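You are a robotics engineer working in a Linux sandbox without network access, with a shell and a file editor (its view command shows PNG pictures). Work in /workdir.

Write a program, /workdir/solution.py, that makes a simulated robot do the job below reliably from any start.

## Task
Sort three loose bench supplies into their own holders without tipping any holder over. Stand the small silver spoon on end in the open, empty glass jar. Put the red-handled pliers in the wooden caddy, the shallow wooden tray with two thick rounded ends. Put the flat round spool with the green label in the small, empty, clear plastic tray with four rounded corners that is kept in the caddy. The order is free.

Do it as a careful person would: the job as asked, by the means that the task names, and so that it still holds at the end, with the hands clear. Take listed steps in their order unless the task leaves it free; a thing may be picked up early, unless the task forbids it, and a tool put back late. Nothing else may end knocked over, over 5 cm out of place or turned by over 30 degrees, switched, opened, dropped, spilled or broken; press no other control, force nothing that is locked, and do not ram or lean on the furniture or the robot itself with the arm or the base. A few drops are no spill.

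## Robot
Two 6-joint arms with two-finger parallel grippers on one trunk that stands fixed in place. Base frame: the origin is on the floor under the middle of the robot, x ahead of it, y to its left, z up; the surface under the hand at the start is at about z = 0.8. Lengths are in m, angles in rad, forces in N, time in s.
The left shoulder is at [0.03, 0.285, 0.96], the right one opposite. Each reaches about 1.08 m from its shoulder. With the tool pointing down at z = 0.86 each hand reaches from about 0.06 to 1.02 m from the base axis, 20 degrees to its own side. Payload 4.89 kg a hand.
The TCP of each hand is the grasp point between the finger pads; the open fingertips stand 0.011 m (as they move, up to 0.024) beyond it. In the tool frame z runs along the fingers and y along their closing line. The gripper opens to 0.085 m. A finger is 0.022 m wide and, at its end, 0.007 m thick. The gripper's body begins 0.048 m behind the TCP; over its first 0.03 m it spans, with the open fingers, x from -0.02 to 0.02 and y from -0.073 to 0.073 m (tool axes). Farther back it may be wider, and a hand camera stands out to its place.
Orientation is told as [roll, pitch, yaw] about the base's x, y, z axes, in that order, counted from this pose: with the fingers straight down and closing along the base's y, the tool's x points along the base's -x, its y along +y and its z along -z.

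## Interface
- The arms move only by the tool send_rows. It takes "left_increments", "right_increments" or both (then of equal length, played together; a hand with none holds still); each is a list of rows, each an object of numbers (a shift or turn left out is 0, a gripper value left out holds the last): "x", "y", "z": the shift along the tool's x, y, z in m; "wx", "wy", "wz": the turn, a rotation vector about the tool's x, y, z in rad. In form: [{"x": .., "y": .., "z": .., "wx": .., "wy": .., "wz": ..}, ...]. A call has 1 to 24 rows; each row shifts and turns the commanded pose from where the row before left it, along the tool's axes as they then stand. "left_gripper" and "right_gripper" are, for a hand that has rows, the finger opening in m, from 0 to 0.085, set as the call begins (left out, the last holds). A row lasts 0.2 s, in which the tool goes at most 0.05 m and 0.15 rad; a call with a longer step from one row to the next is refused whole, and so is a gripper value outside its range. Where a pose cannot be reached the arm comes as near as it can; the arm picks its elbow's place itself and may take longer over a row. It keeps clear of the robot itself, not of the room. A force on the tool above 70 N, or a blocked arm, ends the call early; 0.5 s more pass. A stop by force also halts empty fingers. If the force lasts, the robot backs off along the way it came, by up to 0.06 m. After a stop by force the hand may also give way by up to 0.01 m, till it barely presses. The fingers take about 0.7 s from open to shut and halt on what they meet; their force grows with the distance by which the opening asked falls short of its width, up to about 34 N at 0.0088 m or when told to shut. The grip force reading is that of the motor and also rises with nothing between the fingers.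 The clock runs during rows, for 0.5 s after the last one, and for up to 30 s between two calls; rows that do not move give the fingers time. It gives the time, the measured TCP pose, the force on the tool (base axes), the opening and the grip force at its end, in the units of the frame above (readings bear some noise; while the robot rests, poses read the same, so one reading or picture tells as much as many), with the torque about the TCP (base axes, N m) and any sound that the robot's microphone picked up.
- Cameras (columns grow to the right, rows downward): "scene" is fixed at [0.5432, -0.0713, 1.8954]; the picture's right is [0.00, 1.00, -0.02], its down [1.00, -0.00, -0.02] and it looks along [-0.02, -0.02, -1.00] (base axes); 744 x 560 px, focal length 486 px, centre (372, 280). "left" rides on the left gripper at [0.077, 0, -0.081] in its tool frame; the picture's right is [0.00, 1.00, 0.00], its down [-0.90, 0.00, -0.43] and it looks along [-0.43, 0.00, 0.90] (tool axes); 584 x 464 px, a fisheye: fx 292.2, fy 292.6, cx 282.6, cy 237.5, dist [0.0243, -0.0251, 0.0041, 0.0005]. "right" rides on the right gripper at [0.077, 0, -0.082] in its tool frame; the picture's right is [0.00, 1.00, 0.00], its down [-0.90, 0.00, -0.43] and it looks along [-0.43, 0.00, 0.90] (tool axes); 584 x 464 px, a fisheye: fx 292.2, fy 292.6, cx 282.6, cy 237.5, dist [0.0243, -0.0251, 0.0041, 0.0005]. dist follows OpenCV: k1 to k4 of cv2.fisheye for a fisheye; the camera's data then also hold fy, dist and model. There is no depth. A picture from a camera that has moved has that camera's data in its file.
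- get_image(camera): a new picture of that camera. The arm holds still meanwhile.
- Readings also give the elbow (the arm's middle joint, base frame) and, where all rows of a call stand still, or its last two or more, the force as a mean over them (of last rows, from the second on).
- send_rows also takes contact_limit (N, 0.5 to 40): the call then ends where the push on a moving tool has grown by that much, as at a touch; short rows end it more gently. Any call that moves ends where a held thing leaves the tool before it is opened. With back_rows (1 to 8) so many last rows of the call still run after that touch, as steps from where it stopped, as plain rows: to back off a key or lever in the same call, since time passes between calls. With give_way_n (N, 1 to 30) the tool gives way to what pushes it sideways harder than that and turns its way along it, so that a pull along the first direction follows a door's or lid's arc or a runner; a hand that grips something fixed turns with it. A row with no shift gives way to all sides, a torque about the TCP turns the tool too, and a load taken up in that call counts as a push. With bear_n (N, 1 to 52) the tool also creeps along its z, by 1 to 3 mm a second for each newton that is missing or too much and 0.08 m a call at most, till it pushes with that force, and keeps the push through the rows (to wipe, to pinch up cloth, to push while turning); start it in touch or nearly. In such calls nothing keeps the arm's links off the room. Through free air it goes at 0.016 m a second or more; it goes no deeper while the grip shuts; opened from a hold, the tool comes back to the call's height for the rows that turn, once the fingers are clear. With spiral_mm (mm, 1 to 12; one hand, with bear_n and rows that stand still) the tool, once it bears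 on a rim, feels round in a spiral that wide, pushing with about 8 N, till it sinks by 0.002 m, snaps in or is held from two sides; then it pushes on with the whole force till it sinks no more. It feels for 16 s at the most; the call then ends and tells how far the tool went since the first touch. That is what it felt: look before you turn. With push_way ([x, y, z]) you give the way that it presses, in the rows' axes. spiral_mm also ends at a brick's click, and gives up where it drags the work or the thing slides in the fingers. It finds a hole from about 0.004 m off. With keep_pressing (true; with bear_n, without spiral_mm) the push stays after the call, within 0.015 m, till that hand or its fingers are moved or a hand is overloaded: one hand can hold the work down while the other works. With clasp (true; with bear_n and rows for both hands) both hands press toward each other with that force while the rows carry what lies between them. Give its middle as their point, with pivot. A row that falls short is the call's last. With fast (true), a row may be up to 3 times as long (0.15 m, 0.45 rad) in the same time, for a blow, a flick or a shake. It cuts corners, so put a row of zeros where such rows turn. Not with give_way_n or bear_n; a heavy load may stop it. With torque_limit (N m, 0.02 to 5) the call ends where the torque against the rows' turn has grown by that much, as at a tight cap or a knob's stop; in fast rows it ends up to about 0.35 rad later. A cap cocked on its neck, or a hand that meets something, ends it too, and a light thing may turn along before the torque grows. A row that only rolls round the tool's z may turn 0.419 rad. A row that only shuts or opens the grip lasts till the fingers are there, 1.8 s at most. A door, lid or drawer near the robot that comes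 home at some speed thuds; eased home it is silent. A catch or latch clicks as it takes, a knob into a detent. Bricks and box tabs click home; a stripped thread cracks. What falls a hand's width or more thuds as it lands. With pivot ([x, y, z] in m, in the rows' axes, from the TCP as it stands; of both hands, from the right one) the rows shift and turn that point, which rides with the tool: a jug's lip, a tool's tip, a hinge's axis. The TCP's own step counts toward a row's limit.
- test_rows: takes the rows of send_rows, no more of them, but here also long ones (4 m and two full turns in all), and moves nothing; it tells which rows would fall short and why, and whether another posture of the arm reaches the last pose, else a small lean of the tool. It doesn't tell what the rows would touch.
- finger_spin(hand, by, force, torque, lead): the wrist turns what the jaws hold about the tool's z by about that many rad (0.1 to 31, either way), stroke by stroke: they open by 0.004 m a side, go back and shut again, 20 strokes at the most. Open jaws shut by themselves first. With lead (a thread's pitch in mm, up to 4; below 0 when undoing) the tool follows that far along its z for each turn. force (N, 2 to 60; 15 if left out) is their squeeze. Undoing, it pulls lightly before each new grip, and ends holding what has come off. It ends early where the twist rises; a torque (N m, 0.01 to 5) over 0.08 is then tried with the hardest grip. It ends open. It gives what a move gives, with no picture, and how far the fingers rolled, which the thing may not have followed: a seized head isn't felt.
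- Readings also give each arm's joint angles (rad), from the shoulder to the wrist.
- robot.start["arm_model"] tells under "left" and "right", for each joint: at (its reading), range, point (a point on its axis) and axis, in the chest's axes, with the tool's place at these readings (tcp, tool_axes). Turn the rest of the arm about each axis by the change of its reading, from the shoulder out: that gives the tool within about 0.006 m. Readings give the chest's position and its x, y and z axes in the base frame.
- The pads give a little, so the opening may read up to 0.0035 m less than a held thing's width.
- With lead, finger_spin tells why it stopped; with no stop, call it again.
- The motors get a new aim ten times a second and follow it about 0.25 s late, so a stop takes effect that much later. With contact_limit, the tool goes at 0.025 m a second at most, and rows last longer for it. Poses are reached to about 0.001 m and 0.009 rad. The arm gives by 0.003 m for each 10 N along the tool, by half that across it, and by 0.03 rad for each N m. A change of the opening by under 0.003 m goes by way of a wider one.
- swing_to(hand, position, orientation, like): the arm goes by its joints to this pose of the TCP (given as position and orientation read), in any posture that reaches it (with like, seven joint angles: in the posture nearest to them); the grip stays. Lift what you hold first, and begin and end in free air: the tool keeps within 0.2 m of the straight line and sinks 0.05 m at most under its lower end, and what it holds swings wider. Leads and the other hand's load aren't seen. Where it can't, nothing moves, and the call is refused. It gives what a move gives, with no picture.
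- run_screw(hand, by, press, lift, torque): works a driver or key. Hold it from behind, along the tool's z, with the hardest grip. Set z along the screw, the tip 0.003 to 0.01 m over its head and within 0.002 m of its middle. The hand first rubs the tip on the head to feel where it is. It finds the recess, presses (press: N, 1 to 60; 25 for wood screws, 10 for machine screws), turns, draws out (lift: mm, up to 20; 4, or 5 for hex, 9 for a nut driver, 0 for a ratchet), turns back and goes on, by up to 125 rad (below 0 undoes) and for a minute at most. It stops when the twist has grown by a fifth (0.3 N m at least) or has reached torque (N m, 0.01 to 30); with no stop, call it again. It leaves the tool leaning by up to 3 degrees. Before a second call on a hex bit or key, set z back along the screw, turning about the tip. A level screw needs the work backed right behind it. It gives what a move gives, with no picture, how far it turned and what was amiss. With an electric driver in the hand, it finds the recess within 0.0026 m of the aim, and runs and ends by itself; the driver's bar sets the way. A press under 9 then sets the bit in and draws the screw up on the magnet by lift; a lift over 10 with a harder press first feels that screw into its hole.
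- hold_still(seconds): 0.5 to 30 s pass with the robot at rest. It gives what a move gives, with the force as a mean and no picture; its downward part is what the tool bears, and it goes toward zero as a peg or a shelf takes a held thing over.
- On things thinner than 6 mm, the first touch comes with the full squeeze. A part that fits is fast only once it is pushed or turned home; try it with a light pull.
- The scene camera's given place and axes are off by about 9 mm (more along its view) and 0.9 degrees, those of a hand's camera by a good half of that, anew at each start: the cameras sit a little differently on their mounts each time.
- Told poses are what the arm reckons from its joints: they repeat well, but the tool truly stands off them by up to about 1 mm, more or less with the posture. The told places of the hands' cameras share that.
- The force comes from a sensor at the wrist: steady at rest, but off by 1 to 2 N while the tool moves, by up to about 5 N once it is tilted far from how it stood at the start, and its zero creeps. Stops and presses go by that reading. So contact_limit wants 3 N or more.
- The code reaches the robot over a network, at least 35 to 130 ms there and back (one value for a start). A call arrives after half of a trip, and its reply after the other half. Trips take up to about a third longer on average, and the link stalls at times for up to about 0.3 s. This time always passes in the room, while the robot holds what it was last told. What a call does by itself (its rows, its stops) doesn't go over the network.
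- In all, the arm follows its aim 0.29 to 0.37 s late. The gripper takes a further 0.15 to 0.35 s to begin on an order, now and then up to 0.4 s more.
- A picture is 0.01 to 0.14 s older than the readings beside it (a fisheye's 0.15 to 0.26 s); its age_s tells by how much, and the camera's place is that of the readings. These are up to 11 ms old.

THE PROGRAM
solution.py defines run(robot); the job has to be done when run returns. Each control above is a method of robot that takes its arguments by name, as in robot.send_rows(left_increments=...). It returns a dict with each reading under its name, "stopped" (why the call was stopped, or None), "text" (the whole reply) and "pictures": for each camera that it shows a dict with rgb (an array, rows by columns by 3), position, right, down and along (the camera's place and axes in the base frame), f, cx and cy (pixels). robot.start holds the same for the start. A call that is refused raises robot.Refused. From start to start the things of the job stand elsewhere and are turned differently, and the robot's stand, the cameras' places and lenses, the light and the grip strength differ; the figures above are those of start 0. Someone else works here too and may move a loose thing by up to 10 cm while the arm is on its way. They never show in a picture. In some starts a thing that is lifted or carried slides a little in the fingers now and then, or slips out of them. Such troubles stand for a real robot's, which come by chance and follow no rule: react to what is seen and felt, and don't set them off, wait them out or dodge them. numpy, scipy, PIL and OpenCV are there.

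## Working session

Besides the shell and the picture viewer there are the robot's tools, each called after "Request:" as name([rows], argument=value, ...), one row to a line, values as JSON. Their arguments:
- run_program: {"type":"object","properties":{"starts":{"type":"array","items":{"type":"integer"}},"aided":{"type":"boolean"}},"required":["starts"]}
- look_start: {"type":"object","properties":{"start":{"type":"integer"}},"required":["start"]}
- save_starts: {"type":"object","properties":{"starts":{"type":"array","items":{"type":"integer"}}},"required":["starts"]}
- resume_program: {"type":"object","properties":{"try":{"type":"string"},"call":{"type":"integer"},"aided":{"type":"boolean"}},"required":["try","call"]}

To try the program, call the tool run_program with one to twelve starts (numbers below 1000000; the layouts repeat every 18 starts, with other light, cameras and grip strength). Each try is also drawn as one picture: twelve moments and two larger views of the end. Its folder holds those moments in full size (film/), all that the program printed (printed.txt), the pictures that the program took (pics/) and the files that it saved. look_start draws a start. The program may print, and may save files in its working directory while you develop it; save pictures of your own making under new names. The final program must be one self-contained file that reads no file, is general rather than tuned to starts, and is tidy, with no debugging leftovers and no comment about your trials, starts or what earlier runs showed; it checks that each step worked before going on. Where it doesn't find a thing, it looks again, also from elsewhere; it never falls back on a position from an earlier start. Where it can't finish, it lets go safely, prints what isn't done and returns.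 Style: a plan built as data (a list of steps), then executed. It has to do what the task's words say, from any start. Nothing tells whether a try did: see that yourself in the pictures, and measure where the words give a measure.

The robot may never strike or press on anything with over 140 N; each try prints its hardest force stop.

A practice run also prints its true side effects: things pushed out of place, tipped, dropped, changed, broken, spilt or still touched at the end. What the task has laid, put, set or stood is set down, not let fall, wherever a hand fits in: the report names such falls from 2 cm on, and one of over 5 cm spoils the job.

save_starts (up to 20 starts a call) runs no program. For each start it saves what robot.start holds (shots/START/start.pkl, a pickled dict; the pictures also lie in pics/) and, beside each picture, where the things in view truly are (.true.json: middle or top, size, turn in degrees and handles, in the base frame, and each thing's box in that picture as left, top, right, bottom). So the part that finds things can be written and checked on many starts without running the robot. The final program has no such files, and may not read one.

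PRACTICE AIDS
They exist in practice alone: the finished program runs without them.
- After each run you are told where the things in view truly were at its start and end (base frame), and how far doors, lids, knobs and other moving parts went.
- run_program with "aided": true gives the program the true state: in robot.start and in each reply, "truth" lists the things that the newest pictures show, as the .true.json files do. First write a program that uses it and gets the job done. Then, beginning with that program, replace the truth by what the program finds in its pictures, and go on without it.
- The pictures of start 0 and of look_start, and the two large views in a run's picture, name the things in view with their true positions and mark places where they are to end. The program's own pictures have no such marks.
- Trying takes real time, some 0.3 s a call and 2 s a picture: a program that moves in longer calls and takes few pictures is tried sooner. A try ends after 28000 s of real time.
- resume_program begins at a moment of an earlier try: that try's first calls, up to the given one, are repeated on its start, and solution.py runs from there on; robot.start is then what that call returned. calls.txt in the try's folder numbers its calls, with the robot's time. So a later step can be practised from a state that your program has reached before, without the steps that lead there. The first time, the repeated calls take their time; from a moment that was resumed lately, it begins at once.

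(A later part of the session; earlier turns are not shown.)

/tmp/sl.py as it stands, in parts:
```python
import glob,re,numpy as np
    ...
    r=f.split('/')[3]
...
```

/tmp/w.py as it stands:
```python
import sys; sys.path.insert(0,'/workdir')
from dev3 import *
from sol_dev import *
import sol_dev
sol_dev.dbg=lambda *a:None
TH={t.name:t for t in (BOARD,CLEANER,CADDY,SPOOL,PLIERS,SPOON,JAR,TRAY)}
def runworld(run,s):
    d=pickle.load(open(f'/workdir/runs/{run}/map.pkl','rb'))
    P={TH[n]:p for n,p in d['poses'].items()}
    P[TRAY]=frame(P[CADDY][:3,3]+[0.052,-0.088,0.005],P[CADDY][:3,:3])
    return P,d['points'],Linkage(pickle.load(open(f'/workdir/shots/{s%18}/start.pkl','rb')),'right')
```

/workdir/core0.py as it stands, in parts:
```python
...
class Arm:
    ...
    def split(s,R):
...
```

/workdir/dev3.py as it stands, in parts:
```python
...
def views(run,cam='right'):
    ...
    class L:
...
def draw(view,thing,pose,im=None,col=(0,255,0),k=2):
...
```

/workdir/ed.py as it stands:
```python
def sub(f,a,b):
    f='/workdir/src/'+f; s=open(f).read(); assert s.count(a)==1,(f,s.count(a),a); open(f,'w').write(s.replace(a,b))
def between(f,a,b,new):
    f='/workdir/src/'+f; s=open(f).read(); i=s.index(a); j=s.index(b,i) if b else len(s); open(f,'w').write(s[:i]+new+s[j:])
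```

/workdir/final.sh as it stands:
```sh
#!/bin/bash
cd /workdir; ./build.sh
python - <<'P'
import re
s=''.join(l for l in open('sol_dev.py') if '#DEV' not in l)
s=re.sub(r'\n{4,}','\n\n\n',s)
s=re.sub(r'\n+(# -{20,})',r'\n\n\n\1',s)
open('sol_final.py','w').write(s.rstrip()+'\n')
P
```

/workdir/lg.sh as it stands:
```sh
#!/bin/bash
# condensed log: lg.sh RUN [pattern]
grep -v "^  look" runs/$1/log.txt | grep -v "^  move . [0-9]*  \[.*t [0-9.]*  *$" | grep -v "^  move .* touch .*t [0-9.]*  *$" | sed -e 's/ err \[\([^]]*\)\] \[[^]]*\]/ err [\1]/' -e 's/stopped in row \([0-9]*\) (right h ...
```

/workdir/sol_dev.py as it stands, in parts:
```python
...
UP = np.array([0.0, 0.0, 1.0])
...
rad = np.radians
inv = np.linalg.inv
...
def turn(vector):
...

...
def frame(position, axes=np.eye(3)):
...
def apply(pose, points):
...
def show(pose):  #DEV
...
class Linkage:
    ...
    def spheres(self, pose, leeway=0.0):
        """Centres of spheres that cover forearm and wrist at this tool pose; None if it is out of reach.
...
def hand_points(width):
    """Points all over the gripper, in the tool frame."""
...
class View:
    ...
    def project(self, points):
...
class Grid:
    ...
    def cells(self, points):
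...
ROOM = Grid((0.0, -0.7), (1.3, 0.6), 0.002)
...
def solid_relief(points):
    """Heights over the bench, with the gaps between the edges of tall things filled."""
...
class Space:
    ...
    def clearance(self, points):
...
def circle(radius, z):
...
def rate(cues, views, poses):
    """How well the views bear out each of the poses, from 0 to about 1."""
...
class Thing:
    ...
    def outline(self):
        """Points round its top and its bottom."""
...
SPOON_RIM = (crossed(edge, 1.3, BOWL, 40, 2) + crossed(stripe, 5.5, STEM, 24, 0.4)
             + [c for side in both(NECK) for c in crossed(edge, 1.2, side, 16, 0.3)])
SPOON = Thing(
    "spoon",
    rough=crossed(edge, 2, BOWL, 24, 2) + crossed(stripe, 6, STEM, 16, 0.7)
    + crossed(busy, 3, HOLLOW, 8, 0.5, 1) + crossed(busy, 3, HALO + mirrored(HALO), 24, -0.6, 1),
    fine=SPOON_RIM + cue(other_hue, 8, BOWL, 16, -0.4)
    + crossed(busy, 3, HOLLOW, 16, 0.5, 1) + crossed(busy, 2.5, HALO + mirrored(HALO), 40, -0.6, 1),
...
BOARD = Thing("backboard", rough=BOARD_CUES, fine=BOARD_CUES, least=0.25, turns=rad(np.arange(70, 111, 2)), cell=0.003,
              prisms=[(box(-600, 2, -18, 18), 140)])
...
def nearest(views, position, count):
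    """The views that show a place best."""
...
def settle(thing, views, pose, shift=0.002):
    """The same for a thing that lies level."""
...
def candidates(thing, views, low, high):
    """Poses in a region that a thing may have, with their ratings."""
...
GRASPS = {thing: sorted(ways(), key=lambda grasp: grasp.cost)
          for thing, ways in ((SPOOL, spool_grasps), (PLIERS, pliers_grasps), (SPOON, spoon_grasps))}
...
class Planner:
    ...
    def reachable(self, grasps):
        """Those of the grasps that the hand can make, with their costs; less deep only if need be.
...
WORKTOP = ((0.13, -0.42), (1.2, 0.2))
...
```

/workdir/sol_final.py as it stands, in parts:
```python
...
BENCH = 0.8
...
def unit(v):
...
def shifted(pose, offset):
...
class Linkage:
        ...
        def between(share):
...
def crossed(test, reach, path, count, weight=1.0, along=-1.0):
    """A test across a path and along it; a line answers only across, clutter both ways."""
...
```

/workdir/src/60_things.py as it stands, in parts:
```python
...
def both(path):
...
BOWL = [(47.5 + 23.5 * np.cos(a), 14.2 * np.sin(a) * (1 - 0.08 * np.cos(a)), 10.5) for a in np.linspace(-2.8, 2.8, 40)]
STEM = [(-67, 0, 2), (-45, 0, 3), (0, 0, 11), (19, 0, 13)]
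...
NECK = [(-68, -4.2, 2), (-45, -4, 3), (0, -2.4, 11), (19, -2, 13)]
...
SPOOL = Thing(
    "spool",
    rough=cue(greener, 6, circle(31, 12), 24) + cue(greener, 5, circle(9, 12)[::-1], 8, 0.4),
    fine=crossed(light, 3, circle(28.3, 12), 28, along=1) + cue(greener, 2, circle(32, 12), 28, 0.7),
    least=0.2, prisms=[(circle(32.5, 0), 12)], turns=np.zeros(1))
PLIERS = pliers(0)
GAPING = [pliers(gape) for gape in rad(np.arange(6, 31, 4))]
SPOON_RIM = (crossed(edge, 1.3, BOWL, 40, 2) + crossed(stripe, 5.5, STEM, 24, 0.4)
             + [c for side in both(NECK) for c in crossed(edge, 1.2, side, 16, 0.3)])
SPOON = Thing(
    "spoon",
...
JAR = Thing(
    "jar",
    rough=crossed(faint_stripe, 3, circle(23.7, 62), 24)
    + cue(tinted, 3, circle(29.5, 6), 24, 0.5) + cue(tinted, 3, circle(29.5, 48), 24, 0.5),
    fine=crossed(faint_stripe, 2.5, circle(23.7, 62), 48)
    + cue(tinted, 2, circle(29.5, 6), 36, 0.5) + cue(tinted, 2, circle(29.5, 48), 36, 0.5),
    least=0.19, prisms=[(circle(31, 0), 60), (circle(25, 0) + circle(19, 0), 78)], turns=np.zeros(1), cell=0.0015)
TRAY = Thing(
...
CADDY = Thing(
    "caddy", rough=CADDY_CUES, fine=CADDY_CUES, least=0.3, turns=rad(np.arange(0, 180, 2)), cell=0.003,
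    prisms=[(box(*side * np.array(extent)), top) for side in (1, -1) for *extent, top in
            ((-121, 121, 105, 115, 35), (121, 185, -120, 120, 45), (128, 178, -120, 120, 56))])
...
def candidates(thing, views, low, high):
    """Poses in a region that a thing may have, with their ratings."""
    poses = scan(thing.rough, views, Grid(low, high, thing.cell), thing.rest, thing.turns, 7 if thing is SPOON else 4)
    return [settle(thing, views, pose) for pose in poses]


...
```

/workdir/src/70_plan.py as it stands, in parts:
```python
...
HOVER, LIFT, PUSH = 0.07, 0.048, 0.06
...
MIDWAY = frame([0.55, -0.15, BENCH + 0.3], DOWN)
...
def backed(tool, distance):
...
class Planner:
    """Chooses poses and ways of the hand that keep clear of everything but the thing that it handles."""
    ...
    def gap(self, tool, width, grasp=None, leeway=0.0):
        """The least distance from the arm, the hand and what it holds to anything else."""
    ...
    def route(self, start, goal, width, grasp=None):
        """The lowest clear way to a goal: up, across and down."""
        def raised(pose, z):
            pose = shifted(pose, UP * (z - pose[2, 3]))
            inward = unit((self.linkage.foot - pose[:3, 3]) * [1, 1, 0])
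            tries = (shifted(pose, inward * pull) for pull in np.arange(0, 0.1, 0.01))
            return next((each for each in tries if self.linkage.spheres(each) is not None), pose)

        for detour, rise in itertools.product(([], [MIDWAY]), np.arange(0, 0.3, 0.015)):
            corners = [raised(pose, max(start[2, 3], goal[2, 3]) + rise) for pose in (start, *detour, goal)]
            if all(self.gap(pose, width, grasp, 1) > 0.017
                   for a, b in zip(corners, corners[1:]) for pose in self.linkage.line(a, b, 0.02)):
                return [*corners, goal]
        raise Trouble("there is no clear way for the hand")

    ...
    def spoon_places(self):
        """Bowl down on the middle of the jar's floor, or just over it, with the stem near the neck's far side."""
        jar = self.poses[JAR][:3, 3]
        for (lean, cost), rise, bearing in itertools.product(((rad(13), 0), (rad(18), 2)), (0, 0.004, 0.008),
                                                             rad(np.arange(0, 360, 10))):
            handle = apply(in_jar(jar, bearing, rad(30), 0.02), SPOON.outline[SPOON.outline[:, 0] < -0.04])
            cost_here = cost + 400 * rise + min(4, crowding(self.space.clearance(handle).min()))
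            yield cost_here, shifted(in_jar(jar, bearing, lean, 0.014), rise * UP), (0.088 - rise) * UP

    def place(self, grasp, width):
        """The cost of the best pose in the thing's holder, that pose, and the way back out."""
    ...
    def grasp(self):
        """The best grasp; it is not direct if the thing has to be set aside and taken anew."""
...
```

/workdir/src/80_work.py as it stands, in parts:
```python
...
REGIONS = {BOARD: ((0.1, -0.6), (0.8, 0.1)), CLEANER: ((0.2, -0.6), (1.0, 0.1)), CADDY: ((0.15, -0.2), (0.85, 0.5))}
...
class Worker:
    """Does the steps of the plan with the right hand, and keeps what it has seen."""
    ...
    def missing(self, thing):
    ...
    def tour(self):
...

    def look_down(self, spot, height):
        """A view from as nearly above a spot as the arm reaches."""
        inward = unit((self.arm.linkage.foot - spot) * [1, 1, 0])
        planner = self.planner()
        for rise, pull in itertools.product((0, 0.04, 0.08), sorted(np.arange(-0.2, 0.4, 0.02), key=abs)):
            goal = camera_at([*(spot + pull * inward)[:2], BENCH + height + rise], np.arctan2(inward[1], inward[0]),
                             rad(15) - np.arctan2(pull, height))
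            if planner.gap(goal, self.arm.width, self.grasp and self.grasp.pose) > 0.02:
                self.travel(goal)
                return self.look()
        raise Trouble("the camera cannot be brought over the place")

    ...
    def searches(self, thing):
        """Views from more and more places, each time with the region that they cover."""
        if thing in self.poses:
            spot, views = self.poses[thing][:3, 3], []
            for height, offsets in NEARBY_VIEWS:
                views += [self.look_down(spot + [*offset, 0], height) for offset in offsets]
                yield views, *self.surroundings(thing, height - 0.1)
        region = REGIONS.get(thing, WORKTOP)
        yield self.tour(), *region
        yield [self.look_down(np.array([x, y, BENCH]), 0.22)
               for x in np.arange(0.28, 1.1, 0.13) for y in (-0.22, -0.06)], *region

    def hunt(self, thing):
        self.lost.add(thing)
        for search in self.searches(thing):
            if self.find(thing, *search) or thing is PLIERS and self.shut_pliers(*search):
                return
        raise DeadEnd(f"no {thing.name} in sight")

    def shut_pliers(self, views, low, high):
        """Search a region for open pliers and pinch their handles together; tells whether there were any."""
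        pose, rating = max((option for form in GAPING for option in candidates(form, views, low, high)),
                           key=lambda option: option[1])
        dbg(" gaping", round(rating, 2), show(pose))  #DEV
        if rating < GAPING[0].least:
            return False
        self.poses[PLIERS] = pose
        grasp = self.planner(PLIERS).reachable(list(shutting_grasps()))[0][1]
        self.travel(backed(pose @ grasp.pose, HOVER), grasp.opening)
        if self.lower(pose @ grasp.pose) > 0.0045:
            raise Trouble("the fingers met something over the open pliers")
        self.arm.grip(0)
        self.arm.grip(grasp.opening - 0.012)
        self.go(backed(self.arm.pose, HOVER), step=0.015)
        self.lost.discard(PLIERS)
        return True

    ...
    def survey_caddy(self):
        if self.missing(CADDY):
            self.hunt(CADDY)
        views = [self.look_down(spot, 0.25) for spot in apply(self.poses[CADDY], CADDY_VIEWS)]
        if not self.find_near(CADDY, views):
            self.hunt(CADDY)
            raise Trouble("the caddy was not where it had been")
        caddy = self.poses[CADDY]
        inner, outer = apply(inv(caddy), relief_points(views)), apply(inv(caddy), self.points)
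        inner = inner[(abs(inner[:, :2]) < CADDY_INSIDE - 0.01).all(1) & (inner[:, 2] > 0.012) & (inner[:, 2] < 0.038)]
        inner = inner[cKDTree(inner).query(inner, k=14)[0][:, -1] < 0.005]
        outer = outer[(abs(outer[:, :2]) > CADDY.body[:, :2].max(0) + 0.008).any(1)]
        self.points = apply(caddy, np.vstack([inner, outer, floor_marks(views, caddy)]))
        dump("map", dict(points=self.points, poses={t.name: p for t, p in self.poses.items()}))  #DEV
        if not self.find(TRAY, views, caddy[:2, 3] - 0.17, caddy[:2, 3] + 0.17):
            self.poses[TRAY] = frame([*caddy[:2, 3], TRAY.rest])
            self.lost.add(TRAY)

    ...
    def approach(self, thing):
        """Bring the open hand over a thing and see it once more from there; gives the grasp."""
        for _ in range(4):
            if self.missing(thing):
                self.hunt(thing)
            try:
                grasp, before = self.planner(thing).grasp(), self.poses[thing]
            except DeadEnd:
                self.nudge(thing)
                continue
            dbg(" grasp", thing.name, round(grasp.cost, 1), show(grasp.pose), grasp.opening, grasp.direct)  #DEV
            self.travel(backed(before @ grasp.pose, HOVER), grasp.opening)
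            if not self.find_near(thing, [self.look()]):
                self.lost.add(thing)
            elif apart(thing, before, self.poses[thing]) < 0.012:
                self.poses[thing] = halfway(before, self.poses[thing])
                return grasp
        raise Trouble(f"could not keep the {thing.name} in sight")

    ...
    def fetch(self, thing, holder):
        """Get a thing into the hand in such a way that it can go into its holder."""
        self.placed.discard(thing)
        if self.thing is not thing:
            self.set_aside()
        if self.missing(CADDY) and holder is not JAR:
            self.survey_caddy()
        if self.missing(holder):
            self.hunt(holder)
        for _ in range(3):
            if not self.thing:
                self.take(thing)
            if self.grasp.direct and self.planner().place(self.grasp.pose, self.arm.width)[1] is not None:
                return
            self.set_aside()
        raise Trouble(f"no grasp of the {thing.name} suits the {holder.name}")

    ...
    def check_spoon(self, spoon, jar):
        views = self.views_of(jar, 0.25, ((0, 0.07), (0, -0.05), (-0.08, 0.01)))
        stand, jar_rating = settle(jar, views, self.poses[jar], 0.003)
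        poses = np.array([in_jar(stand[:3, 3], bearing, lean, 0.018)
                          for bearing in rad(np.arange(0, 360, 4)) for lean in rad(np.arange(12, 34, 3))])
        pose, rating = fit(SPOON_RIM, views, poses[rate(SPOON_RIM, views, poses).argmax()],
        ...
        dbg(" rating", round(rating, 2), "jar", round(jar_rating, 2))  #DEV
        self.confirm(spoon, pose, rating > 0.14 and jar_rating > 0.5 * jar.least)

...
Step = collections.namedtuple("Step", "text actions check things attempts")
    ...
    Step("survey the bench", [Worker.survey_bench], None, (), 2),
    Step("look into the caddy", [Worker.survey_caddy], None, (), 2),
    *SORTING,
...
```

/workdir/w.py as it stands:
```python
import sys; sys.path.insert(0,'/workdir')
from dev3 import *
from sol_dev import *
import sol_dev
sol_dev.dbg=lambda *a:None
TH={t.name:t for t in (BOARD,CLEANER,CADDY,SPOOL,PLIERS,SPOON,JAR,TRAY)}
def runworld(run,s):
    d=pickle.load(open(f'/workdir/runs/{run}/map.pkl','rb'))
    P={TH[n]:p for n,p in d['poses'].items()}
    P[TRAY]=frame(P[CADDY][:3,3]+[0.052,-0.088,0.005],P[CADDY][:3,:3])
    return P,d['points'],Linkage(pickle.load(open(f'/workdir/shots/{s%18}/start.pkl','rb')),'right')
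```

View /workdir/pics/jars.png

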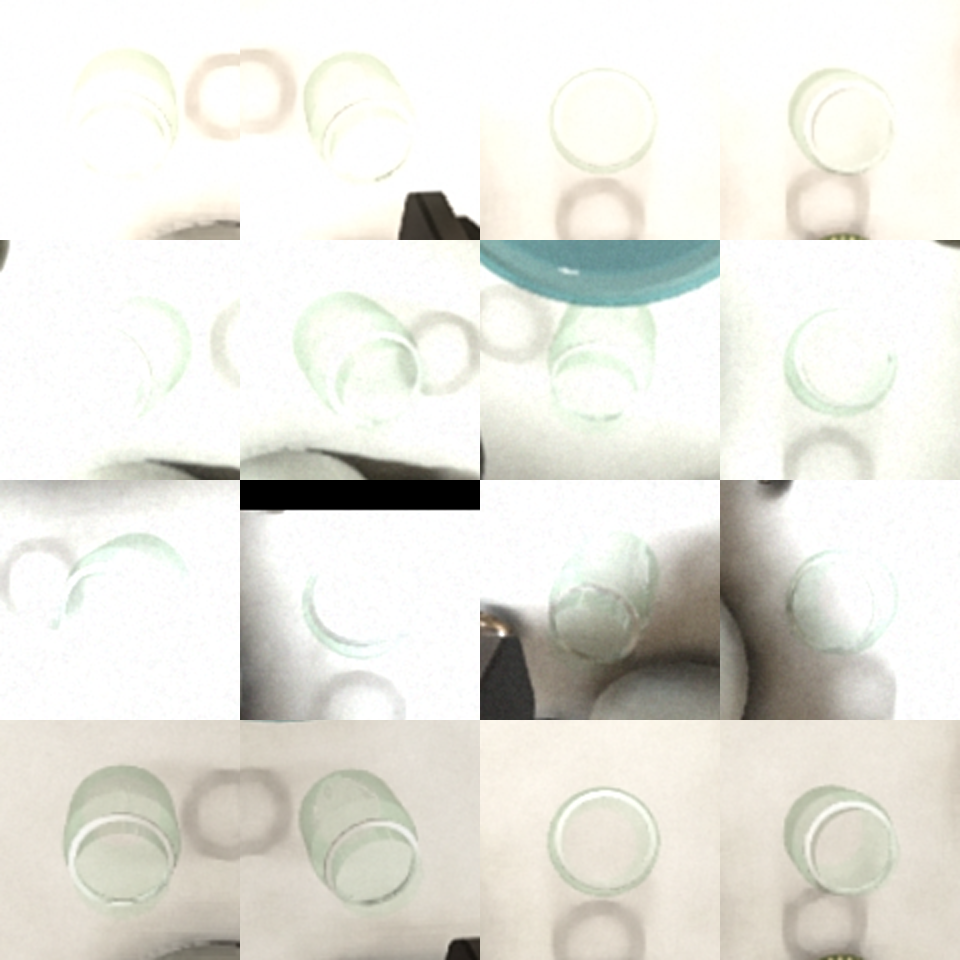

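```bash
cd /workdir && cat > /tmp/marg.py <<'E'
import glob,re,sys,numpy as np
pat=sys.argv[1]
for n in ('backboard','cleaner','caddy','spool','pliers','spoon','jar','tray'):
    out=[]
    for r in sorted(glob.glob(f'/workdir/runs/{pat}/log.txt')):
        for l in open(r):
            m=re.match(rf" find {n} (\d+) .*\)\] \[(.*?)\] moved",l)
            if m:
                v=[float(x) for x in m.group(2).split(',')]+[0]; out.append((v[0],v[1],r.split('start')[1].split('/')[0])); break
    print(n,'best lowest',sorted((a,s) for a,b,s in out)[:5],'| second highest',sorted(((b,s) for a,b,s in out),reverse=True)[:4],'| margin',sorted((round(a-b,2),s) for a,b,s in out)[:4])
E
python /tmp/marg.py '01[126]_*' | tr -d "'"; echo; grep -h " rating .* jar" runs/01[126]_*/log.txt | awk '{print $2"/"$4}' | sort | tr '\n' ' '; echo; grep -h " under jar" runs/01[26]_*/log.txt | awk '{print $3}' | sort | tr '\n' ' '; echo; grep -h " under tray" runs/01[26]_*/log.txt | awk '{print $3}' | sort | tr '\n' ' '; echo;  grep -h " under caddy" runs/01[26]_*/log.txt | awk '{print $3}' | sort | tr '\n' ' '; echo;  grep -h " bottom" runs/01[26]_*/log.txt | awk '{print $2}' | sort | tr '\n' ' '
```

```text
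backboard best lowest [(0.11, 38), (0.27, 54), (0.31, 27), (0.32, 26), (0.33, 33)] | second highest [(0.17, 56), (0.17, 43), (0.16, 53), (0.16, 47)] | margin [(0.0, 38), (0.13, 54), (0.18, 57), (0.19, 44)]
cleaner best lowest [(0.21, 31), (0.21, 37), (0.21, 49), (0.21, 55), (0.22, 27)] | second highest [(0.11, 55), (0.11, 37), (0.11, 32), (0.11, 31)] | margin [(0.1, 31), (0.1, 37), (0.1, 55), (0.11, 32)]
caddy best lowest [(0.38, 26), (0.39, 33), (0.39, 44), (0.39, 51), (0.4, 27)] | second highest [(0.31, 56), (0.31, 53), (0.3, 58), (0.3, 35)] | margin [(0.14, 41), (0.16, 40), (0.16, 45), (0.16, 53)]
spool best lowest [(0.25, 25), (0.32, 43), (0.34, 50), (0.35, 51), (0.35, 57)] | second highest [(0.09, 29), (0.06, 58), (0.06, 56), (0.06, 48)] | margin [(0.21, 25), (0.27, 43), (0.29, 50), (0.31, 51)]
pliers best lowest [(0.41, 52), (0.42, 33), (0.42, 34), (0.43, 51), (0.44, 49)] | second highest [(0.3, 55), (0.29, 37), (0.27, 46), (0.27, 30)] | margin [(0.15, 52), (0.17, 34), (0.19, 33), (0.2, 37)]
spoon best lowest [(0.29, 53), (0.37, 57), (0.39, 26), (0.39, 35), (0.39, 45)] | second highest [(0.34, 55), (0.32, 46), (0.31, 54), (0.31, 52)] | margin [(0.02, 53), (0.09, 34), (0.09, 46), (0.09, 52)]
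jar best lowest [(0.16, 41), (0.16, 54), (0.18, 38), (0.24, 27), (0.24, 53)] | second highest [(0.22, 49), (0.21, 37), (0.21, 33), (0.2, 51)] | margin [(0.02, 38), (0.04, 54), (0.06, 27), (0.08, 53)]
tray best lowest [(0.2, 25), (0.21, 50), (0.24, 40), (0.25, 36), (0.25, 37)] | second highest [(0.17, 56), (0.16, 51), (0.16, 49), (0.16, 44)] | margin [(0.09, 25), (0.09, 50), (0.11, 36), (0.11, 37)]

0.22/0.38 0.23/0.37 0.24/0.41 0.24/0.46 0.25/0.45 0.26/0.42 0.27/0.4 0.27/0.5 0.28/0.39 0.28/0.42 0.28/0.43 0.28/0.44 0.28/0.44 0.28/0.46 0.29/0.38 0.29/0.38 0.29/0.39 0.29/0.41 0.29/0.41 0.29/0.45 0.29/0.45 0.3/0.35 0.3/0.35 0.3/0.36 0.3/0.36 0.3/0.38 0.31/0.31 0.31/0.36 0.31/0.36 0.31/0.38 0.31/0.4 0.31/0.41 0.31/0.43 0.32/0.38 0.32/0.39 0.32/0.42 0.32/0.43 0.32/0.47 0.33/0.31 0.33/0.4 0.33/0.41 0.33/0.42 0.33/0.43 0.33/0.44 0.33/0.44 0.33/0.45 0.34/0.39 0.34/0.4 0.34/0.42 0.34/0.42 0.34/0.44 0.34/0.45 0.35/0.44 0.35/0.45 0.35/0.47 0.36/0.38 0.36/0.42 0.36/0.43 0.36/0.46 0.37/0.46 0.39/0.41 
0.29 0.31 0.32 0.33 0.33 0.34 0.34 0.34 0.35 0.35 0.36 0.36 0.37 0.38 0.39 0.39 0.4 0.4 0.41 0.42 0.44 0.44 
0.18 0.21 0.21 0.22 0.23 0.24 0.24 0.24 0.26 0.26 0.27 0.27 0.27 0.28 0.28 0.29 0.29 0.3 0.31 0.31 0.31 0.32 0.32 
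0.23 0.23 0.23 0.24 0.24 0.24 0.24 0.25 0.25 0.26 0.26 0.26 0.26 0.26 0.27 0.27 0.28 0.28 0.28 0.28 0.29 0.31 0.32 0.32 0.32 
0.0 0.02 0.02 0.03 0.04 0.04 0.22 0.32 0.35 0.36 0.37 0.39 0.4 0.41 0.41 0.42 0.42 0.42 0.42 0.43 0.43 0.43 0.43 0.44 0.44 0.45 0.45 0.45 0.45 0.45 0.45 0.46 0.47 0.47 0.47 0.47 0.48 0.48 0.48 0.48 0.48 0.48 0.49 0.49 0.49 0.49 0.49 0.49 0.49 0.49 0.49 0.49 0.5 0.5 0.51 0.51 0.51 0.51 0.52 0.52 0.52 0.53 0.54 0.54 0.55 0.55 0.56 0.56 0.56 0.56 0.57 0.57 0.58 0.59 0.6 0.61 0.61 0.61 0.62 0.63 0.64 0.65 0.66 0.67 0.67 0.67 0.68 0.68 0.68 0.68 0.69 0.7 0.7 0.7 0.71 0.71 0.72 
```

```bash
cd /workdir && cat > /tmp/s.py <<'E'
from w import *
rows=[]
for run in ('016_start53','016_start55','016_start46','016_start54'):
    V=views(run)[:16]
    opts=sorted(candidates(SPOON,V,*WORKTOP),key=lambda o:-o[1])[:4]
    ims=[]
    for p,r in opts:
        v=nearest(V,p[:3,3],1)[0]; im=draw(v,SPOON,p,k=2,col=(255,0,255)) if 0 else cv2.resize(v.rgb,None,fx=2,fy=2,interpolation=cv2.INTER_CUBIC)
        for q in v.project(apply(p,SPOON.outline[:90:6]+0.006*UP)): cv2.circle(im,tuple(np.int32(q*2+0.5)),1,(255,0,255),-1)
        c=(v.project(p[:3,3])*2).astype(int); im=cv2.copyMakeBorder(im,150,150,150,150,0)[c[1]:c[1]+300,c[0]:c[0]+300].copy()
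        cv2.putText(im,'%s %.2f'%(run[-2:],r),(4,18),0,0.6,(255,0,0),2); ims.append(im)
        print(run,round(r,2),show(p))
    rows.append(np.hstack(ims))
cv2.imwrite('/workdir/pics/spoons.png',np.vstack(rows)[...,::-1])
E
cd /tmp && timeout 550 python s.py 2>&1 | tail -24; cd /workdir; ./lg.sh 016_start53 "find spoon"
```

```text
016_start53 0.29 [ 331.3 -200.5  800. ] [  0.    0.  -17.8]
016_start53 0.27 [ 411.4 -229.9  800. ] [  0.    0.  161.7]
016_start53 0.17 [483.  138.5 800. ] [ 0.  0. 67.]
016_start53 0.07 [ 518.1 -398.4  800. ] [   0.     0.  -119.4]
016_start55 0.47 [ 456.  -199.6  800. ] [  0.   0. -13.]
016_start55 0.34 [ 549.3 -217.   800. ] [  0.    0.  172.4]
016_start55 0.21 [903.3 -46.5 800. ] [0.  0.  4.8]
016_start55 0.17 [972.  150.4 800. ] [   0.     0.  -138.1]
016_start46 0.41 [ 330.6 -140.1  800. ] [  0.    0.  -59.8]
016_start46 0.32 [ 381.  -219.8  800. ] [  0.    0.  124.5]
016_start46 0.21 [706.6   5.3 800. ] [0.  0.  4.8]
016_start46 0.16 [480.2 137.2 800. ] [ 0.   0.  65.9]
016_start54 0.48 [ 501.3 -237.4  800. ] [  0.    0.  -15.7]
016_start54 0.31 [ 591.7 -262.3  800. ] [  0.    0.  165.4]
016_start54 0.22 [ 863.9 -206.3  800. ] [  0.    0.  165.3]
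016_start54 0.21 [417.6 101.8 800. ] [  0.   0. -95.]
 find spoon 16 [(0.29, '[331.3 -200.5 800.] [0 0 -17.8]')] [0.29, 0.27, 0.17, 0.07, 0.06, 0.06, 0.05] moved False
 find spoon 1 [(0.42, '[331.6 -201.7 800.] [0 0 -16.8]')] [0.42, 0.41, 0.36, 0.32, 0.22, 0.22, 0.21, 0.19] moved 2.4
 find spoon 1 [(0.64, '[352.7 -170.8 800.] [0 0 163.]')] [0.64, 0.48, 0.38, 0.35, 0.34, 0.3, 0.3, 0.21] moved 0.8
```

View /workdir/pics/spoons.png

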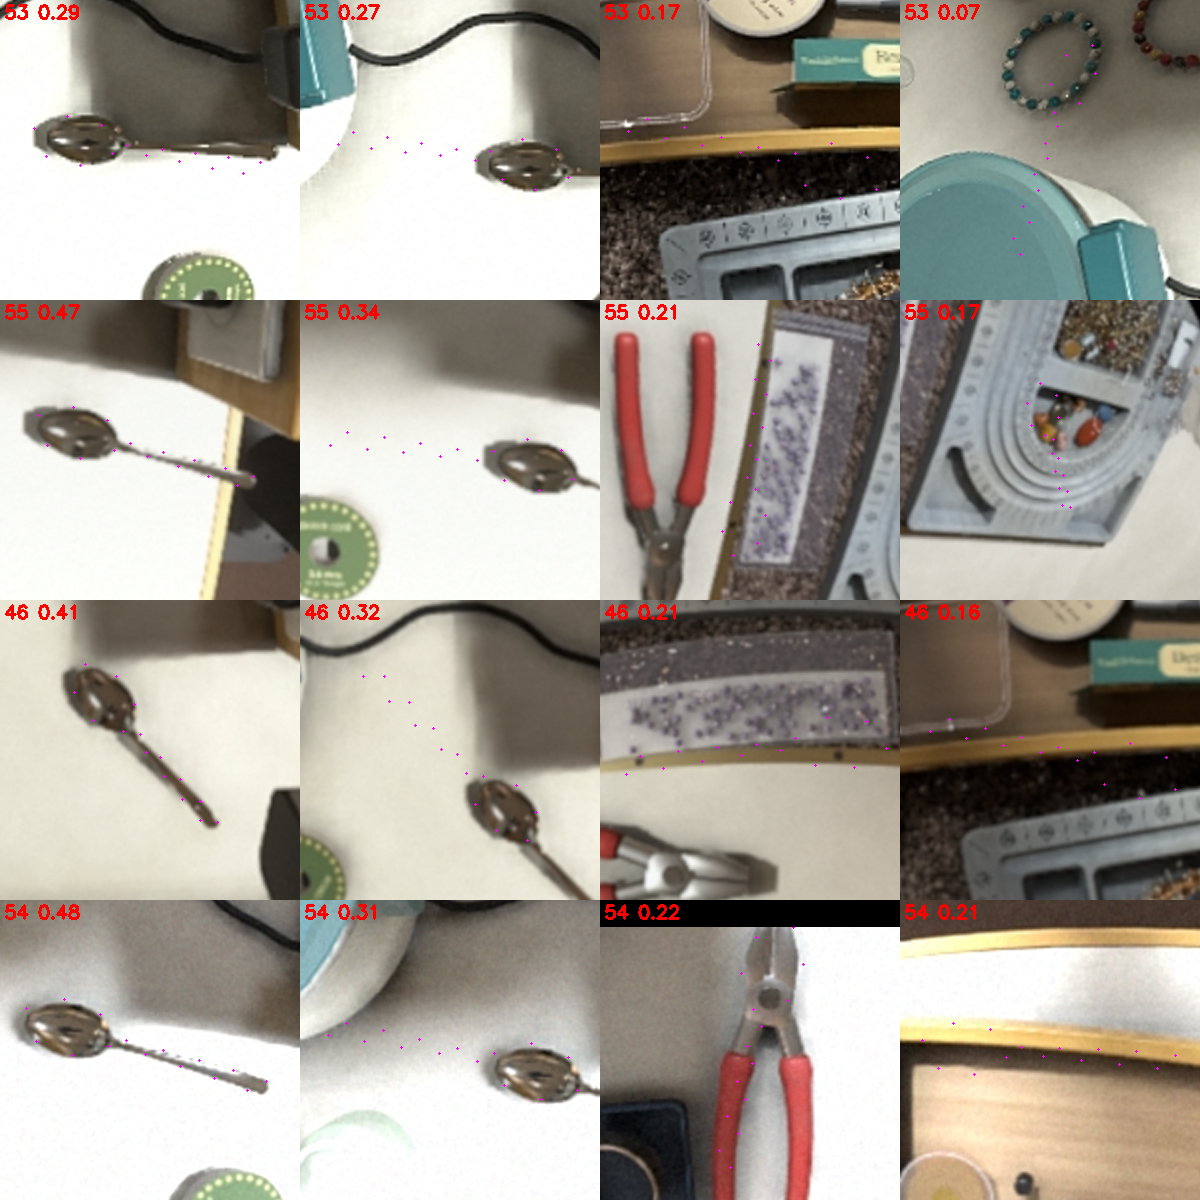

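```bash
cd /workdir && cat > /tmp/s2.py <<'E'
from w import *
stem=SPOON_RIM[2:]
for r in sorted(glob.glob('/workdir/runs/01[26]_*')):
    run=r.split('/')[-1]; V=views(run)[:16]
    l=next(l for l in open(r+'/log.txt') if 'find spoon' in l)
    import re
    m=re.search(r"'\[(.*?)\] \[(.*?)\]'",l); xyz=np.array(m.group(1).split(),float)/1e3; a=float(m.group(2).split()[2])
    p=frame(xyz,turn(UP*rad(a))); q=p@frame([0.095,0,0],turn(UP*np.pi))
    out=[]
    for x in (p,q):
        x,rt=settle(SPOON,V,x); N=nearest(V,x[:3,3],4)
        out.append('%.2f stem %.2f %.2f'%(rt,rate(stem,N,x[None])[0],rate(stem[:2],N,x[None])[0]))
    print(run,' | '.join(out),flush=True)
E
cat > /tmp/b.py <<'E'
from w import *
ims=[]
for run in ('012_start38','016_start56'):
    P,R,L=runworld(run,int(run[-2:])); h=solid_relief(R)
    im=cv2.applyColorMap(np.uint8(np.clip((h-0.8)/0.16,0,1)*255),cv2.COLORMAP_JET)
    if BOARD in P:
        for c in np.array(ROOM.cells(apply(P[BOARD],BOARD.outline))).T: im[c[0],c[1]]=255
    ims.append(im[:,:560])
cv2.imwrite('/workdir/pics/b.png',np.hstack(ims))
E
cd /tmp && timeout 550 python s2.py 2>&1 | tail -24; python b.py
```

```text
012_start36 0.49 stem 0.58 0.71 | 0.29 stem 0.02 0.02
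012_start37 0.45 stem 0.49 0.63 | 0.32 stem 0.01 0.01
012_start38 0.48 stem 0.58 0.71 | 0.27 stem 0.01 0.02
012_start39 0.42 stem 0.62 0.78 | 0.25 stem 0.01 0.02
012_start40 0.45 stem 0.51 0.61 | 0.30 stem -0.00 -0.02
012_start41 0.41 stem 0.45 0.56 | 0.26 stem 0.02 0.08
012_start42 0.45 stem 0.57 0.73 | 0.26 stem -0.08 -0.06
012_start43 0.47 stem 0.61 0.74 | 0.25 stem -0.05 -0.03
012_start44 0.41 stem 0.32 0.43 | 0.28 stem -0.05 -0.03
012_start45 0.41 stem 0.54 0.65 | 0.23 stem 0.13 0.19
012_start47 0.44 stem 0.64 0.75 | 0.23 stem -0.02 -0.01
016_start46 0.41 stem 0.49 0.59 | 0.31 stem 0.00 0.02
016_start48 0.45 stem 0.57 0.69 | 0.23 stem -0.10 -0.05
016_start49 0.42 stem 0.47 0.60 | 0.30 stem -0.01 0.03
016_start50 0.43 stem 0.51 0.61 | 0.23 stem -0.08 -0.04
016_start51 0.46 stem 0.58 0.71 | 0.28 stem -0.04 -0.01
016_start52 0.40 stem 0.41 0.47 | 0.31 stem -0.00 0.01
016_start53 0.29 stem 0.18 0.02 | 0.24 stem -0.01 -0.00
016_start54 0.49 stem 0.55 0.68 | 0.31 stem 0.03 0.02
016_start55 0.47 stem 0.53 0.68 | 0.33 stem -0.00 0.00
016_start56 0.49 stem 0.59 0.71 | 0.29 stem 0.01 0.03
016_start57 0.37 stem 0.58 0.73 | 0.22 stem 0.01 0.03
016_start58 0.44 stem 0.54 0.66 | 0.30 stem 0.00 -0.02
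```

View /workdir/pics/b.png

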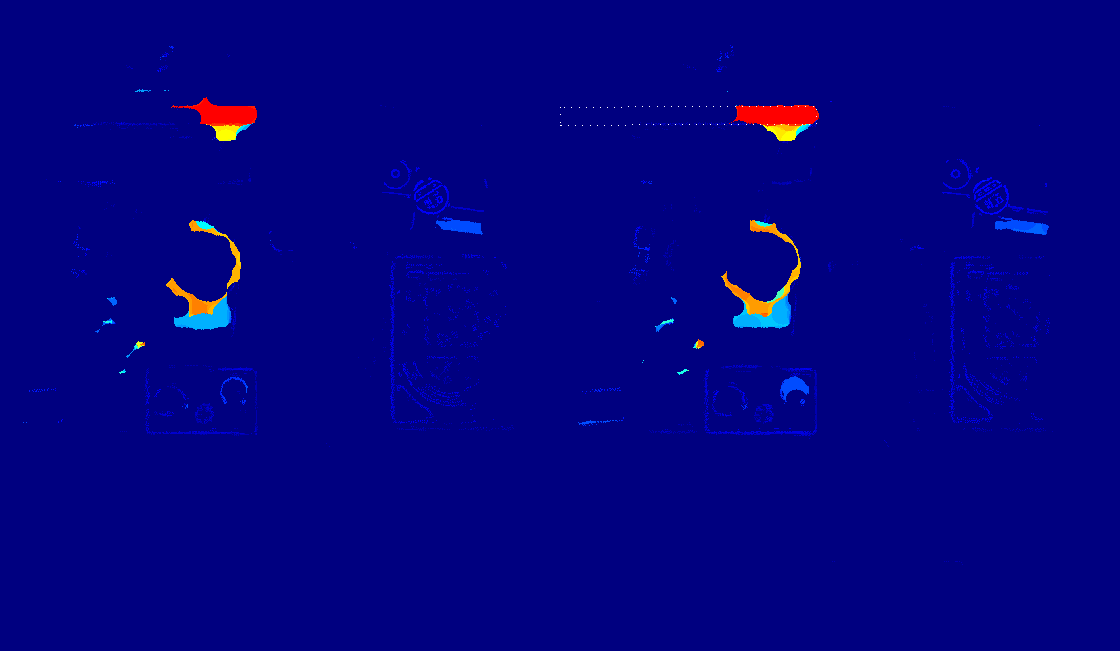

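```bash
cd /workdir && python /tmp/sl.py | cut -c1-170; grep -h "find .* moved" runs/01[126]_*/log.txt | awk '{ if ($NF+0>12) print $2 }' | sort | uniq -c
```

```text
08_19 spoon fetch rows 5 at 5 [ 0.38 -0.18  0.88] (0.454, -0.2, 0.807) -17.0 1 -> (0.442, -0.2, 0.807) -17.0 18
08_19 spoon carry rows 29 at 8 [ 0.39 -0.18  1.02] (0.413, -0.189, 0.867) -15.0 98 -> (0.468, -0.161, 0.807) 99.0 13
08_20 spoon fetch rows 5 at None [ 0.38 -0.15  0.89] (0.329, -0.106, 0.807) 143.0 0 -> (0.343, -0.12, 0.807) 143.0 13
08_21 pliers carry rows 21 at 21 [0.52 0.17 0.97] (0.913, -0.069, 0.875) 134.0 1 -> (0.501, 0.162, 0.824) 71.0 26
09_20 pliers lay_pliers rows 21 at 9 [0.66 0.03 0.89] (0.802, -0.052, 0.855) 8.0 1 -> (0.762, -0.028, 0.808) 6.0 1
09_20 pliers fetch rows 5 at 4 [ 0.76 -0.02  0.84] (0.762, -0.029, 0.808) 6.0 1 -> (0.763, -0.033, 0.808) 6.0 1
09_20 pliers fetch rows 5 at 5 [ 0.76 -0.03  0.87] (0.762, -0.03, 0.808) 7.0 1 -> (0.762, -0.032, 0.808) 8.0 1
09_20 pliers lay_pliers rows 21 at 1 [ 0.76 -0.02  0.87] (0.765, -0.046, 0.808) 12.0 1 -> (0.765, -0.045, 0.808) 12.0 1
09_20 pliers fetch rows 5 at 5 [ 0.76 -0.04  0.87] (0.765, -0.045, 0.808) 12.0 1 -> (0.768, -0.047, 0.808) 16.0 1
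09_20 spoon fetch rows 5 at 5 [ 0.28 -0.12  0.87] (0.288, -0.143, 0.807) 117.0 1 -> (0.288, -0.143, 0.807) 116.0 5
09_24 spoon fetch rows 5 at None [ 0.55 -0.11  0.87] (0.512, -0.12, 0.807) -161.0 1 -> (0.525, -0.118, 0.807) -161.0 5
11_25 pliers fetch rows 5 at 5 [ 0.95 -0.15  0.87] [] -> (0.96, -0.151, 0.808) 139.0 1
11_30 pliers fetch rows 5 at 5 [ 0.83 -0.03  0.87] [] -> (0.833, -0.032, 0.808) -175.0 1
11_30 pliers fetch rows 4 at 4 [ 0.85 -0.04  0.87] (0.832, -0.032, 0.808) -176.0 1 -> (0.837, -0.032, 0.808) -174.0 1
11_32 spoon fetch rows 4 at None [ 0.49 -0.14  0.87] (0.479, -0.166, 0.807) 74.0 0 -> (0.48, -0.167, 0.807) 74.0 1
12_37 pliers lay_pliers rows 20 at 8 [ 0.82 -0.04  0.9 ] (0.916, -0.105, 0.855) 7.0 1 -> (0.921, -0.096, 0.808) 2.0 1
12_37 spoon fetch rows 5 at 5 [ 0.4  -0.18  0.87] (0.455, -0.199, 0.807) -17.0 3 -> (0.436, -0.194, 0.806) -16.0 13
12_47 spoon carry rows 14 at 8 [ 0.55 -0.22  1.  ] (0.507, -0.223, 0.847) -164.0 0 -> (0.545, -0.204, 0.807) -164.0 18
12_47 spoon fetch rows 5 at 5 [ 0.58 -0.19  0.87] (0.546, -0.206, 0.807) -159.0 13 -> (0.554, -0.205, 0.807) -160.0 0
16_49 pliers fetch rows 5 at 5 [ 0.98 -0.08  0.87] [] -> (1.005, -0.082, 0.808) 3.0 1
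16_49 spoon carry rows 36 at 10 [ 0.45 -0.16  0.96] (0.439, -0.148, 0.852) 0.0 0 -> (0.229, -0.173, 0.007) 19.0 18
      4 pliers
      5 spool
     13 spoon
      1 tray
```

```bash
cd /workdir && cp -r src /tmp/src_016 && python - <<'E'
from ed import *
sub('70_plan.py','''        """The lowest clear way to a goal: up, across and down."""
''','''        """The lowest clear way to a goal: up, across and down. A load stays low while the bench is open."""
''')
sub('70_plan.py','''        for detour, rise in itertools.product(([], [MIDWAY]), np.arange(0, 0.3, 0.015)):
''','''        across = (goal - start)[:3, 3] * [1, 1, 0]
        distances = [] if grasp is None else np.arange(0.02, np.linalg.norm(across) - 0.16, 0.02)
        low = list(itertools.takewhile(lambda pose: self.gap(pose, width, grasp) > 0.03,
                                       (shifted(start, distance * unit(across)) for distance in distances)))[-1:]
        start = low[0] if low else start
        for detour, rise in itertools.product(([], [MIDWAY]), np.arange(0, 0.3, 0.015)):
''')
sub('70_plan.py','return [*corners, goal]','return [*low, *corners, goal]')
sub('70_plan.py','''(0, 0.004, 0.008),
                                                             rad''','''np.arange(5) * 0.004,
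                                                             rad''')
sub('70_plan.py','cost + 400 * rise +','cost + (rise / 0.0045) ** 2 +')
sub('60_things.py','''SPOON_RIM = (crossed(edge, 1.3, BOWL, 40, 2) + crossed(stripe, 5.5, STEM, 24, 0.4)
             + [c for side in both(NECK) for c in crossed(edge, 1.2, side, 16, 0.3)])
''','''SPOON_STEM = crossed(stripe, 5.5, STEM, 24, 0.4) + [c for side in both(NECK) for c in crossed(edge, 1.2, side, 16, 0.3)]
SPOON_RIM = crossed(edge, 1.3, BOWL, 40, 2) + SPOON_STEM
''')
sub('60_things.py','least=0.19, prisms','least=0.24, prisms')
sub('60_things.py','''    return [settle(thing, views, pose) for pose in poses]
''','''    options = [settle(thing, views, pose) for pose in poses]
    if thing is SPOON:      # its bowl alone fits either way round
        return [(pose, rating - 0.08 * (rate(SPOON_STEM, nearest(views, pose[:3, 3], 4), pose[None])[0] < 0.08))
                for pose, rating in options]
    return options
''')
sub('80_work.py','''    def look_down(self, spot, height):
''','''    def close_tour(self):
        return [self.look_down(np.array([x, y, BENCH]), 0.22) for x in np.arange(0.28, 1.1, 0.13) for y in (-0.22, -0.06)]

    def look_down(self, spot, height):
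''')
between('80_work.py','''        region = REGIONS.get(thing, WORKTOP)
        yield self.tour()''','''    def hunt(self''','''        for tour in (self.tour, self.close_tour) if thing in self.poses else (self.close_tour, self.tour):
            yield tour(), *REGIONS.get(thing, WORKTOP)

''')
sub('80_work.py','''    def shut_pliers(self''','''    def locate(self, thing):
        if self.missing(thing):
            self.hunt(thing)

    def shut_pliers(self''')
sub('80_work.py','''        if self.missing(CADDY):
            self.hunt(CADDY)
        views''','''        self.locate(CADDY)
        views''')
sub('80_work.py','''            if self.missing(thing):
                self.hunt(thing)
            try:''','''            self.locate(thing)
            try:''')
sub('80_work.py','''        if self.missing(holder):
            self.hunt(holder)
''','''        self.locate(holder)
''')
sub('80_work.py','''    Step("look into the caddy"''','''    Step("find the jar, so as to keep clear of it", [Worker.locate], None, (JAR,), 2),
    Step("look into the caddy"''')
sub('80_work.py','0.5 * jar.least','0.4 * jar.least')
E
./final.sh; awk 'length>120' sol_final.py; grep -n "def line" -A3 src/20_arm.py; cat > /tmp/rt.py <<'E'
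from w import *
for run in ('016_start49','016_start46','016_start55','016_start58'):
    P,R,L=runworld(run,int(run[-2:]))
    for th in (SPOOL,PLIERS,SPOON):
        pl=Planner(L,R,P,th); g=pl.grasp(); start=backed(P[th]@g.pose,LIFT)
        c,pose,way=pl.place(g.pose,g.width)
        if pose is None: print(run,th.name,'no place'); continue
        goal=shifted(pose,way)@g.pose
        print(run,th.name,round(c,1),np.round(way[2],3),np.round(start[:3,3],2),[list(np.round(p[:3,3],2)) for p in pl.route(start,goal,g.width,g.pose)],flush=True)
        P.pop(th)
E
cd /tmp && timeout 550 python rt.py 2>&1 | sed 's/np.float64//g' | tr -d '()' | tail -20
```

```text
        return [self.look_down(np.array([x, y, BENCH]), 0.22) for x in np.arange(0.28, 1.1, 0.13) for y in (-0.22, -0.06)]
42:    def line(self, start, goal, step):
43-        """Poses along a straight line of the TCP, on which the last joint turns evenly."""
44-        first, last = self.twist(start), self.twist(goal)
45-
016_start49 spool 1.3 0.01 [ 0.66 -0.19  0.87] [[0.66, -0.15, 0.87], [0.66, -0.15, 0.91], [0.62, 0.04, 0.91], [0.62, 0.04, 0.89]]
016_start49 pliers 6.2 0.048 [ 0.97 -0.08  0.87] [[0.88, -0.02, 0.87], [0.88, -0.02, 0.89], [0.54, 0.19, 0.89], [0.54, 0.19, 0.88]]
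016_start49 spoon 8.0 0.08 [ 0.42 -0.15  0.87] [[0.42, -0.15, 1.0], [0.78, -0.21, 1.0], [0.78, -0.21, 0.99]]
016_start46 spool 1.5 0.01 [ 0.49 -0.16  0.87] [[0.47, -0.1, 0.87], [0.47, -0.1, 0.91], [0.42, 0.09, 0.91], [0.42, 0.09, 0.89]]
016_start46 pliers 4.4 0.048 [ 0.62 -0.05  0.87] [[0.6, -0.04, 0.87], [0.6, -0.04, 0.9], [0.32, 0.2, 0.9], [0.32, 0.2, 0.87]]
016_start46 spoon 8.0 0.08 [ 0.31 -0.11  0.87] [[0.41, -0.13, 0.87], [0.41, -0.13, 1.02], [0.61, -0.16, 1.02], [0.61, -0.16, 0.99]]
016_start55 spool 1.0 0.01 [ 0.62 -0.16  0.87] [[0.62, -0.16, 0.91], [0.62, 0.04, 0.91], [0.62, 0.04, 0.89]]
016_start55 pliers 7.1 0.048 [ 0.92 -0.1   0.87] [[0.8, -0.03, 0.87], [0.8, -0.03, 0.91], [0.52, 0.15, 0.91], [0.52, 0.15, 0.88]]
016_start55 spoon no place
016_start58 spool 1.5 0.01 [ 0.45 -0.09  0.87] [[0.45, -0.09, 0.91], [0.42, 0.09, 0.91], [0.42, 0.09, 0.89]]
016_start58 pliers 3.7 0.048 [ 0.76 -0.06  0.87] [[0.64, 0.01, 0.87], [0.64, 0.01, 0.9], [0.32, 0.2, 0.9], [0.32, 0.2, 0.87]]
016_start58 spoon 4.9 0.08 [ 0.24 -0.11  0.87] [[0.24, -0.11, 1.01], [0.41, -0.18, 1.01], [0.41, -0.18, 0.99]]
```

```bash
cd /workdir && python - <<'E'
from ed import *
sub('80_work.py','''        return [self.look_down(np.array([x, y, BENCH]), 0.22) for x in np.arange(0.28, 1.1, 0.13) for y in (-0.22, -0.06)]
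''','''        return [self.look_down(np.array([x, y, BENCH]), 0.22)
                for x in np.arange(0.28, 1.1, 0.13) for y in (-0.22, -0.06)]
''')
E
./build.sh; ./lg.sh 016_start55 | sed -n "/== fetch .'spoon/,\$p" | head -24; cat > /tmp/rt2.py <<'E'
from w import *
def parts(pl,tool,width,grasp):
    sp=pl.linkage.spheres(tool)
    if sp is None: return None
    loc=hand_points(round(width,3)); pts=apply(tool,loc); th=apply(tool@inv(grasp),pl.thing.outline)
    return np.round(1e3*np.array([(pl.space.clearance(sp)-0.057).min(),(sp[:,2]-0.937).min(),pl.space.clearance(pts).min(),pts[loc[:,2]<-0.02,2].min()-0.8,pl.space.clearance(th).min(),th[:,2].min()-0.8]))
for run in ('016_start49','016_start55'):
    P,R,L=runworld(run,int(run[-2:])); P.pop(SPOOL); P.pop(PLIERS)
    pl=Planner(L,R,P,SPOON); g=pl.grasp(); start=backed(P[SPOON]@g.pose,LIFT)
    print(run,g.cost,g.direct,show(g.pose),[(round(c,1),x.direct) for c,x in pl.reachable(GRASPS[SPOON])[:8]])
    for d in (0,0.02,0.06,0.1): print(d,parts(pl,shifted(start,[d,-0.17*d,0]),0.007,g.pose))
E
cd /tmp && timeout 550 python rt2.py 2>&1 | sed 's/np.float..//g' | tail -20
```

```text
== fetch ['spoon', 'jar']
 grasp options 31 direct inf any 15.8
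 grasp spoon 13.3 [14.9 0.5 26.9] [180 -33 -176.] 0.024 False
 find spoon 1 [(0.53, '[460.4 -198.9 800.] [0 0 -12.5]')] [0.53, 0.5, 0.37, 0.31, 0.3, 0.23, 0.21, 0.18] moved 4.7
 bottom 0.22 [-2 -1.1 0.] [0 0 -3.]
 move r 2 touch [0.4723 -0.2025 0.8264] err [-0.3 1.3 1.5] w 0.0235 F [-1.0, -1.2, 1.0] t 244.8 TOUCH
 grip 0 -> 0.0061 24.6 F [-0.9, -1.5, 0.2] t 246.4 
 rise -0.0003
 TRUE spoon (0.455, -0.199, 0.807) -10.0 7 (0.798, 0.817) in tool [4 1 26.]
 taken [0.9 0.2 0.] [0 0 0.1]
 TRUE spoon (0.481, -0.202, 0.847) -10.0 7 (0.837, 0.856) in tool [4 1 26.]
 held spoon 0.19 0.21 change [-3.1 1.6 -5.8] [-1.9 -23 1.2]
 aside [553.7 -169.8 800.] [0 0 112.5]
 TRUE spoon (0.555, -0.172, 0.848) 114.0 7 (0.839, 0.857) in tool [2 -1 25.]
 held spoon 0.11 0.16 change [-2.4 0.2 -0.1] [-0.2 0 0.7]
 move r 4 touch [0.5467 -0.1571 0.8264] err [-0.4 0.6 2.5] w 0.0061 F [-0.4, 1.3, 1.1] t 266.6 TOUCH
 grip 0.0211 -> 0.0208 0.1 F [-0.4, 1.5, 0.3] t 268.0 
 grasp options 694 direct 8.8 any 0.7
 grasp spoon 0.7 [-21.8 0 27.1] [180 -19 -0.] 0.024 True
 TRUE spoon (0.553, -0.171, 0.807) 115.0 13 (0.797, 0.818) in tool [13 -1 96.]
 find spoon 1 [(0.47, '[556.8 -172.9 800.] [0 0 114.8]')] [0.47, 0.41, 0.3, 0.3, 0.3, 0.3, 0.29, 0.22] moved 6.5
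 bottom 0.45 [-1.7 -0.6 0.] [0 0 1.2]
 grip 0 -> 0.0071 25.3 F [-1.4, 0.0, 3.7] t 296.2 
 rise -0.0005
016_start49 0.7025000000000001 True [-21.8   0.   27.1] [180. -19.  -0.] [((0.9), True), ((1.0), True), ((1.6), True), ((2.7), True), ((2.7), True), ((2.7), True), ((2.8), True), ((3.1), True)]
0 [61. 70. 26. 88. 82. 45.]
0.02 [54. 70. 22. 88. 82. 45.]
0.06 [49. 70. 16. 88. 76. 45.]
0.1 [46. 70. 26. 88. 75. 45.]
016_start55 13.30027777777778 False [14.9  0.5 26.9] [ 180.  -33. -176.] [((15.8), False), ((16.4), False), ((16.4), False), ((18.1), False), ((18.9), False), ((19.0), False), ((19.5), False), ((19.7), False)]
0 [79. 49. 32. 76. 28. 40.]
0.02 [67. 49. 34. 76. 24. 40.]
0.06 [42. 49. 25. 76. 29. 40.]
0.1 [23. 49. 16. 76. 35. 40.]
```

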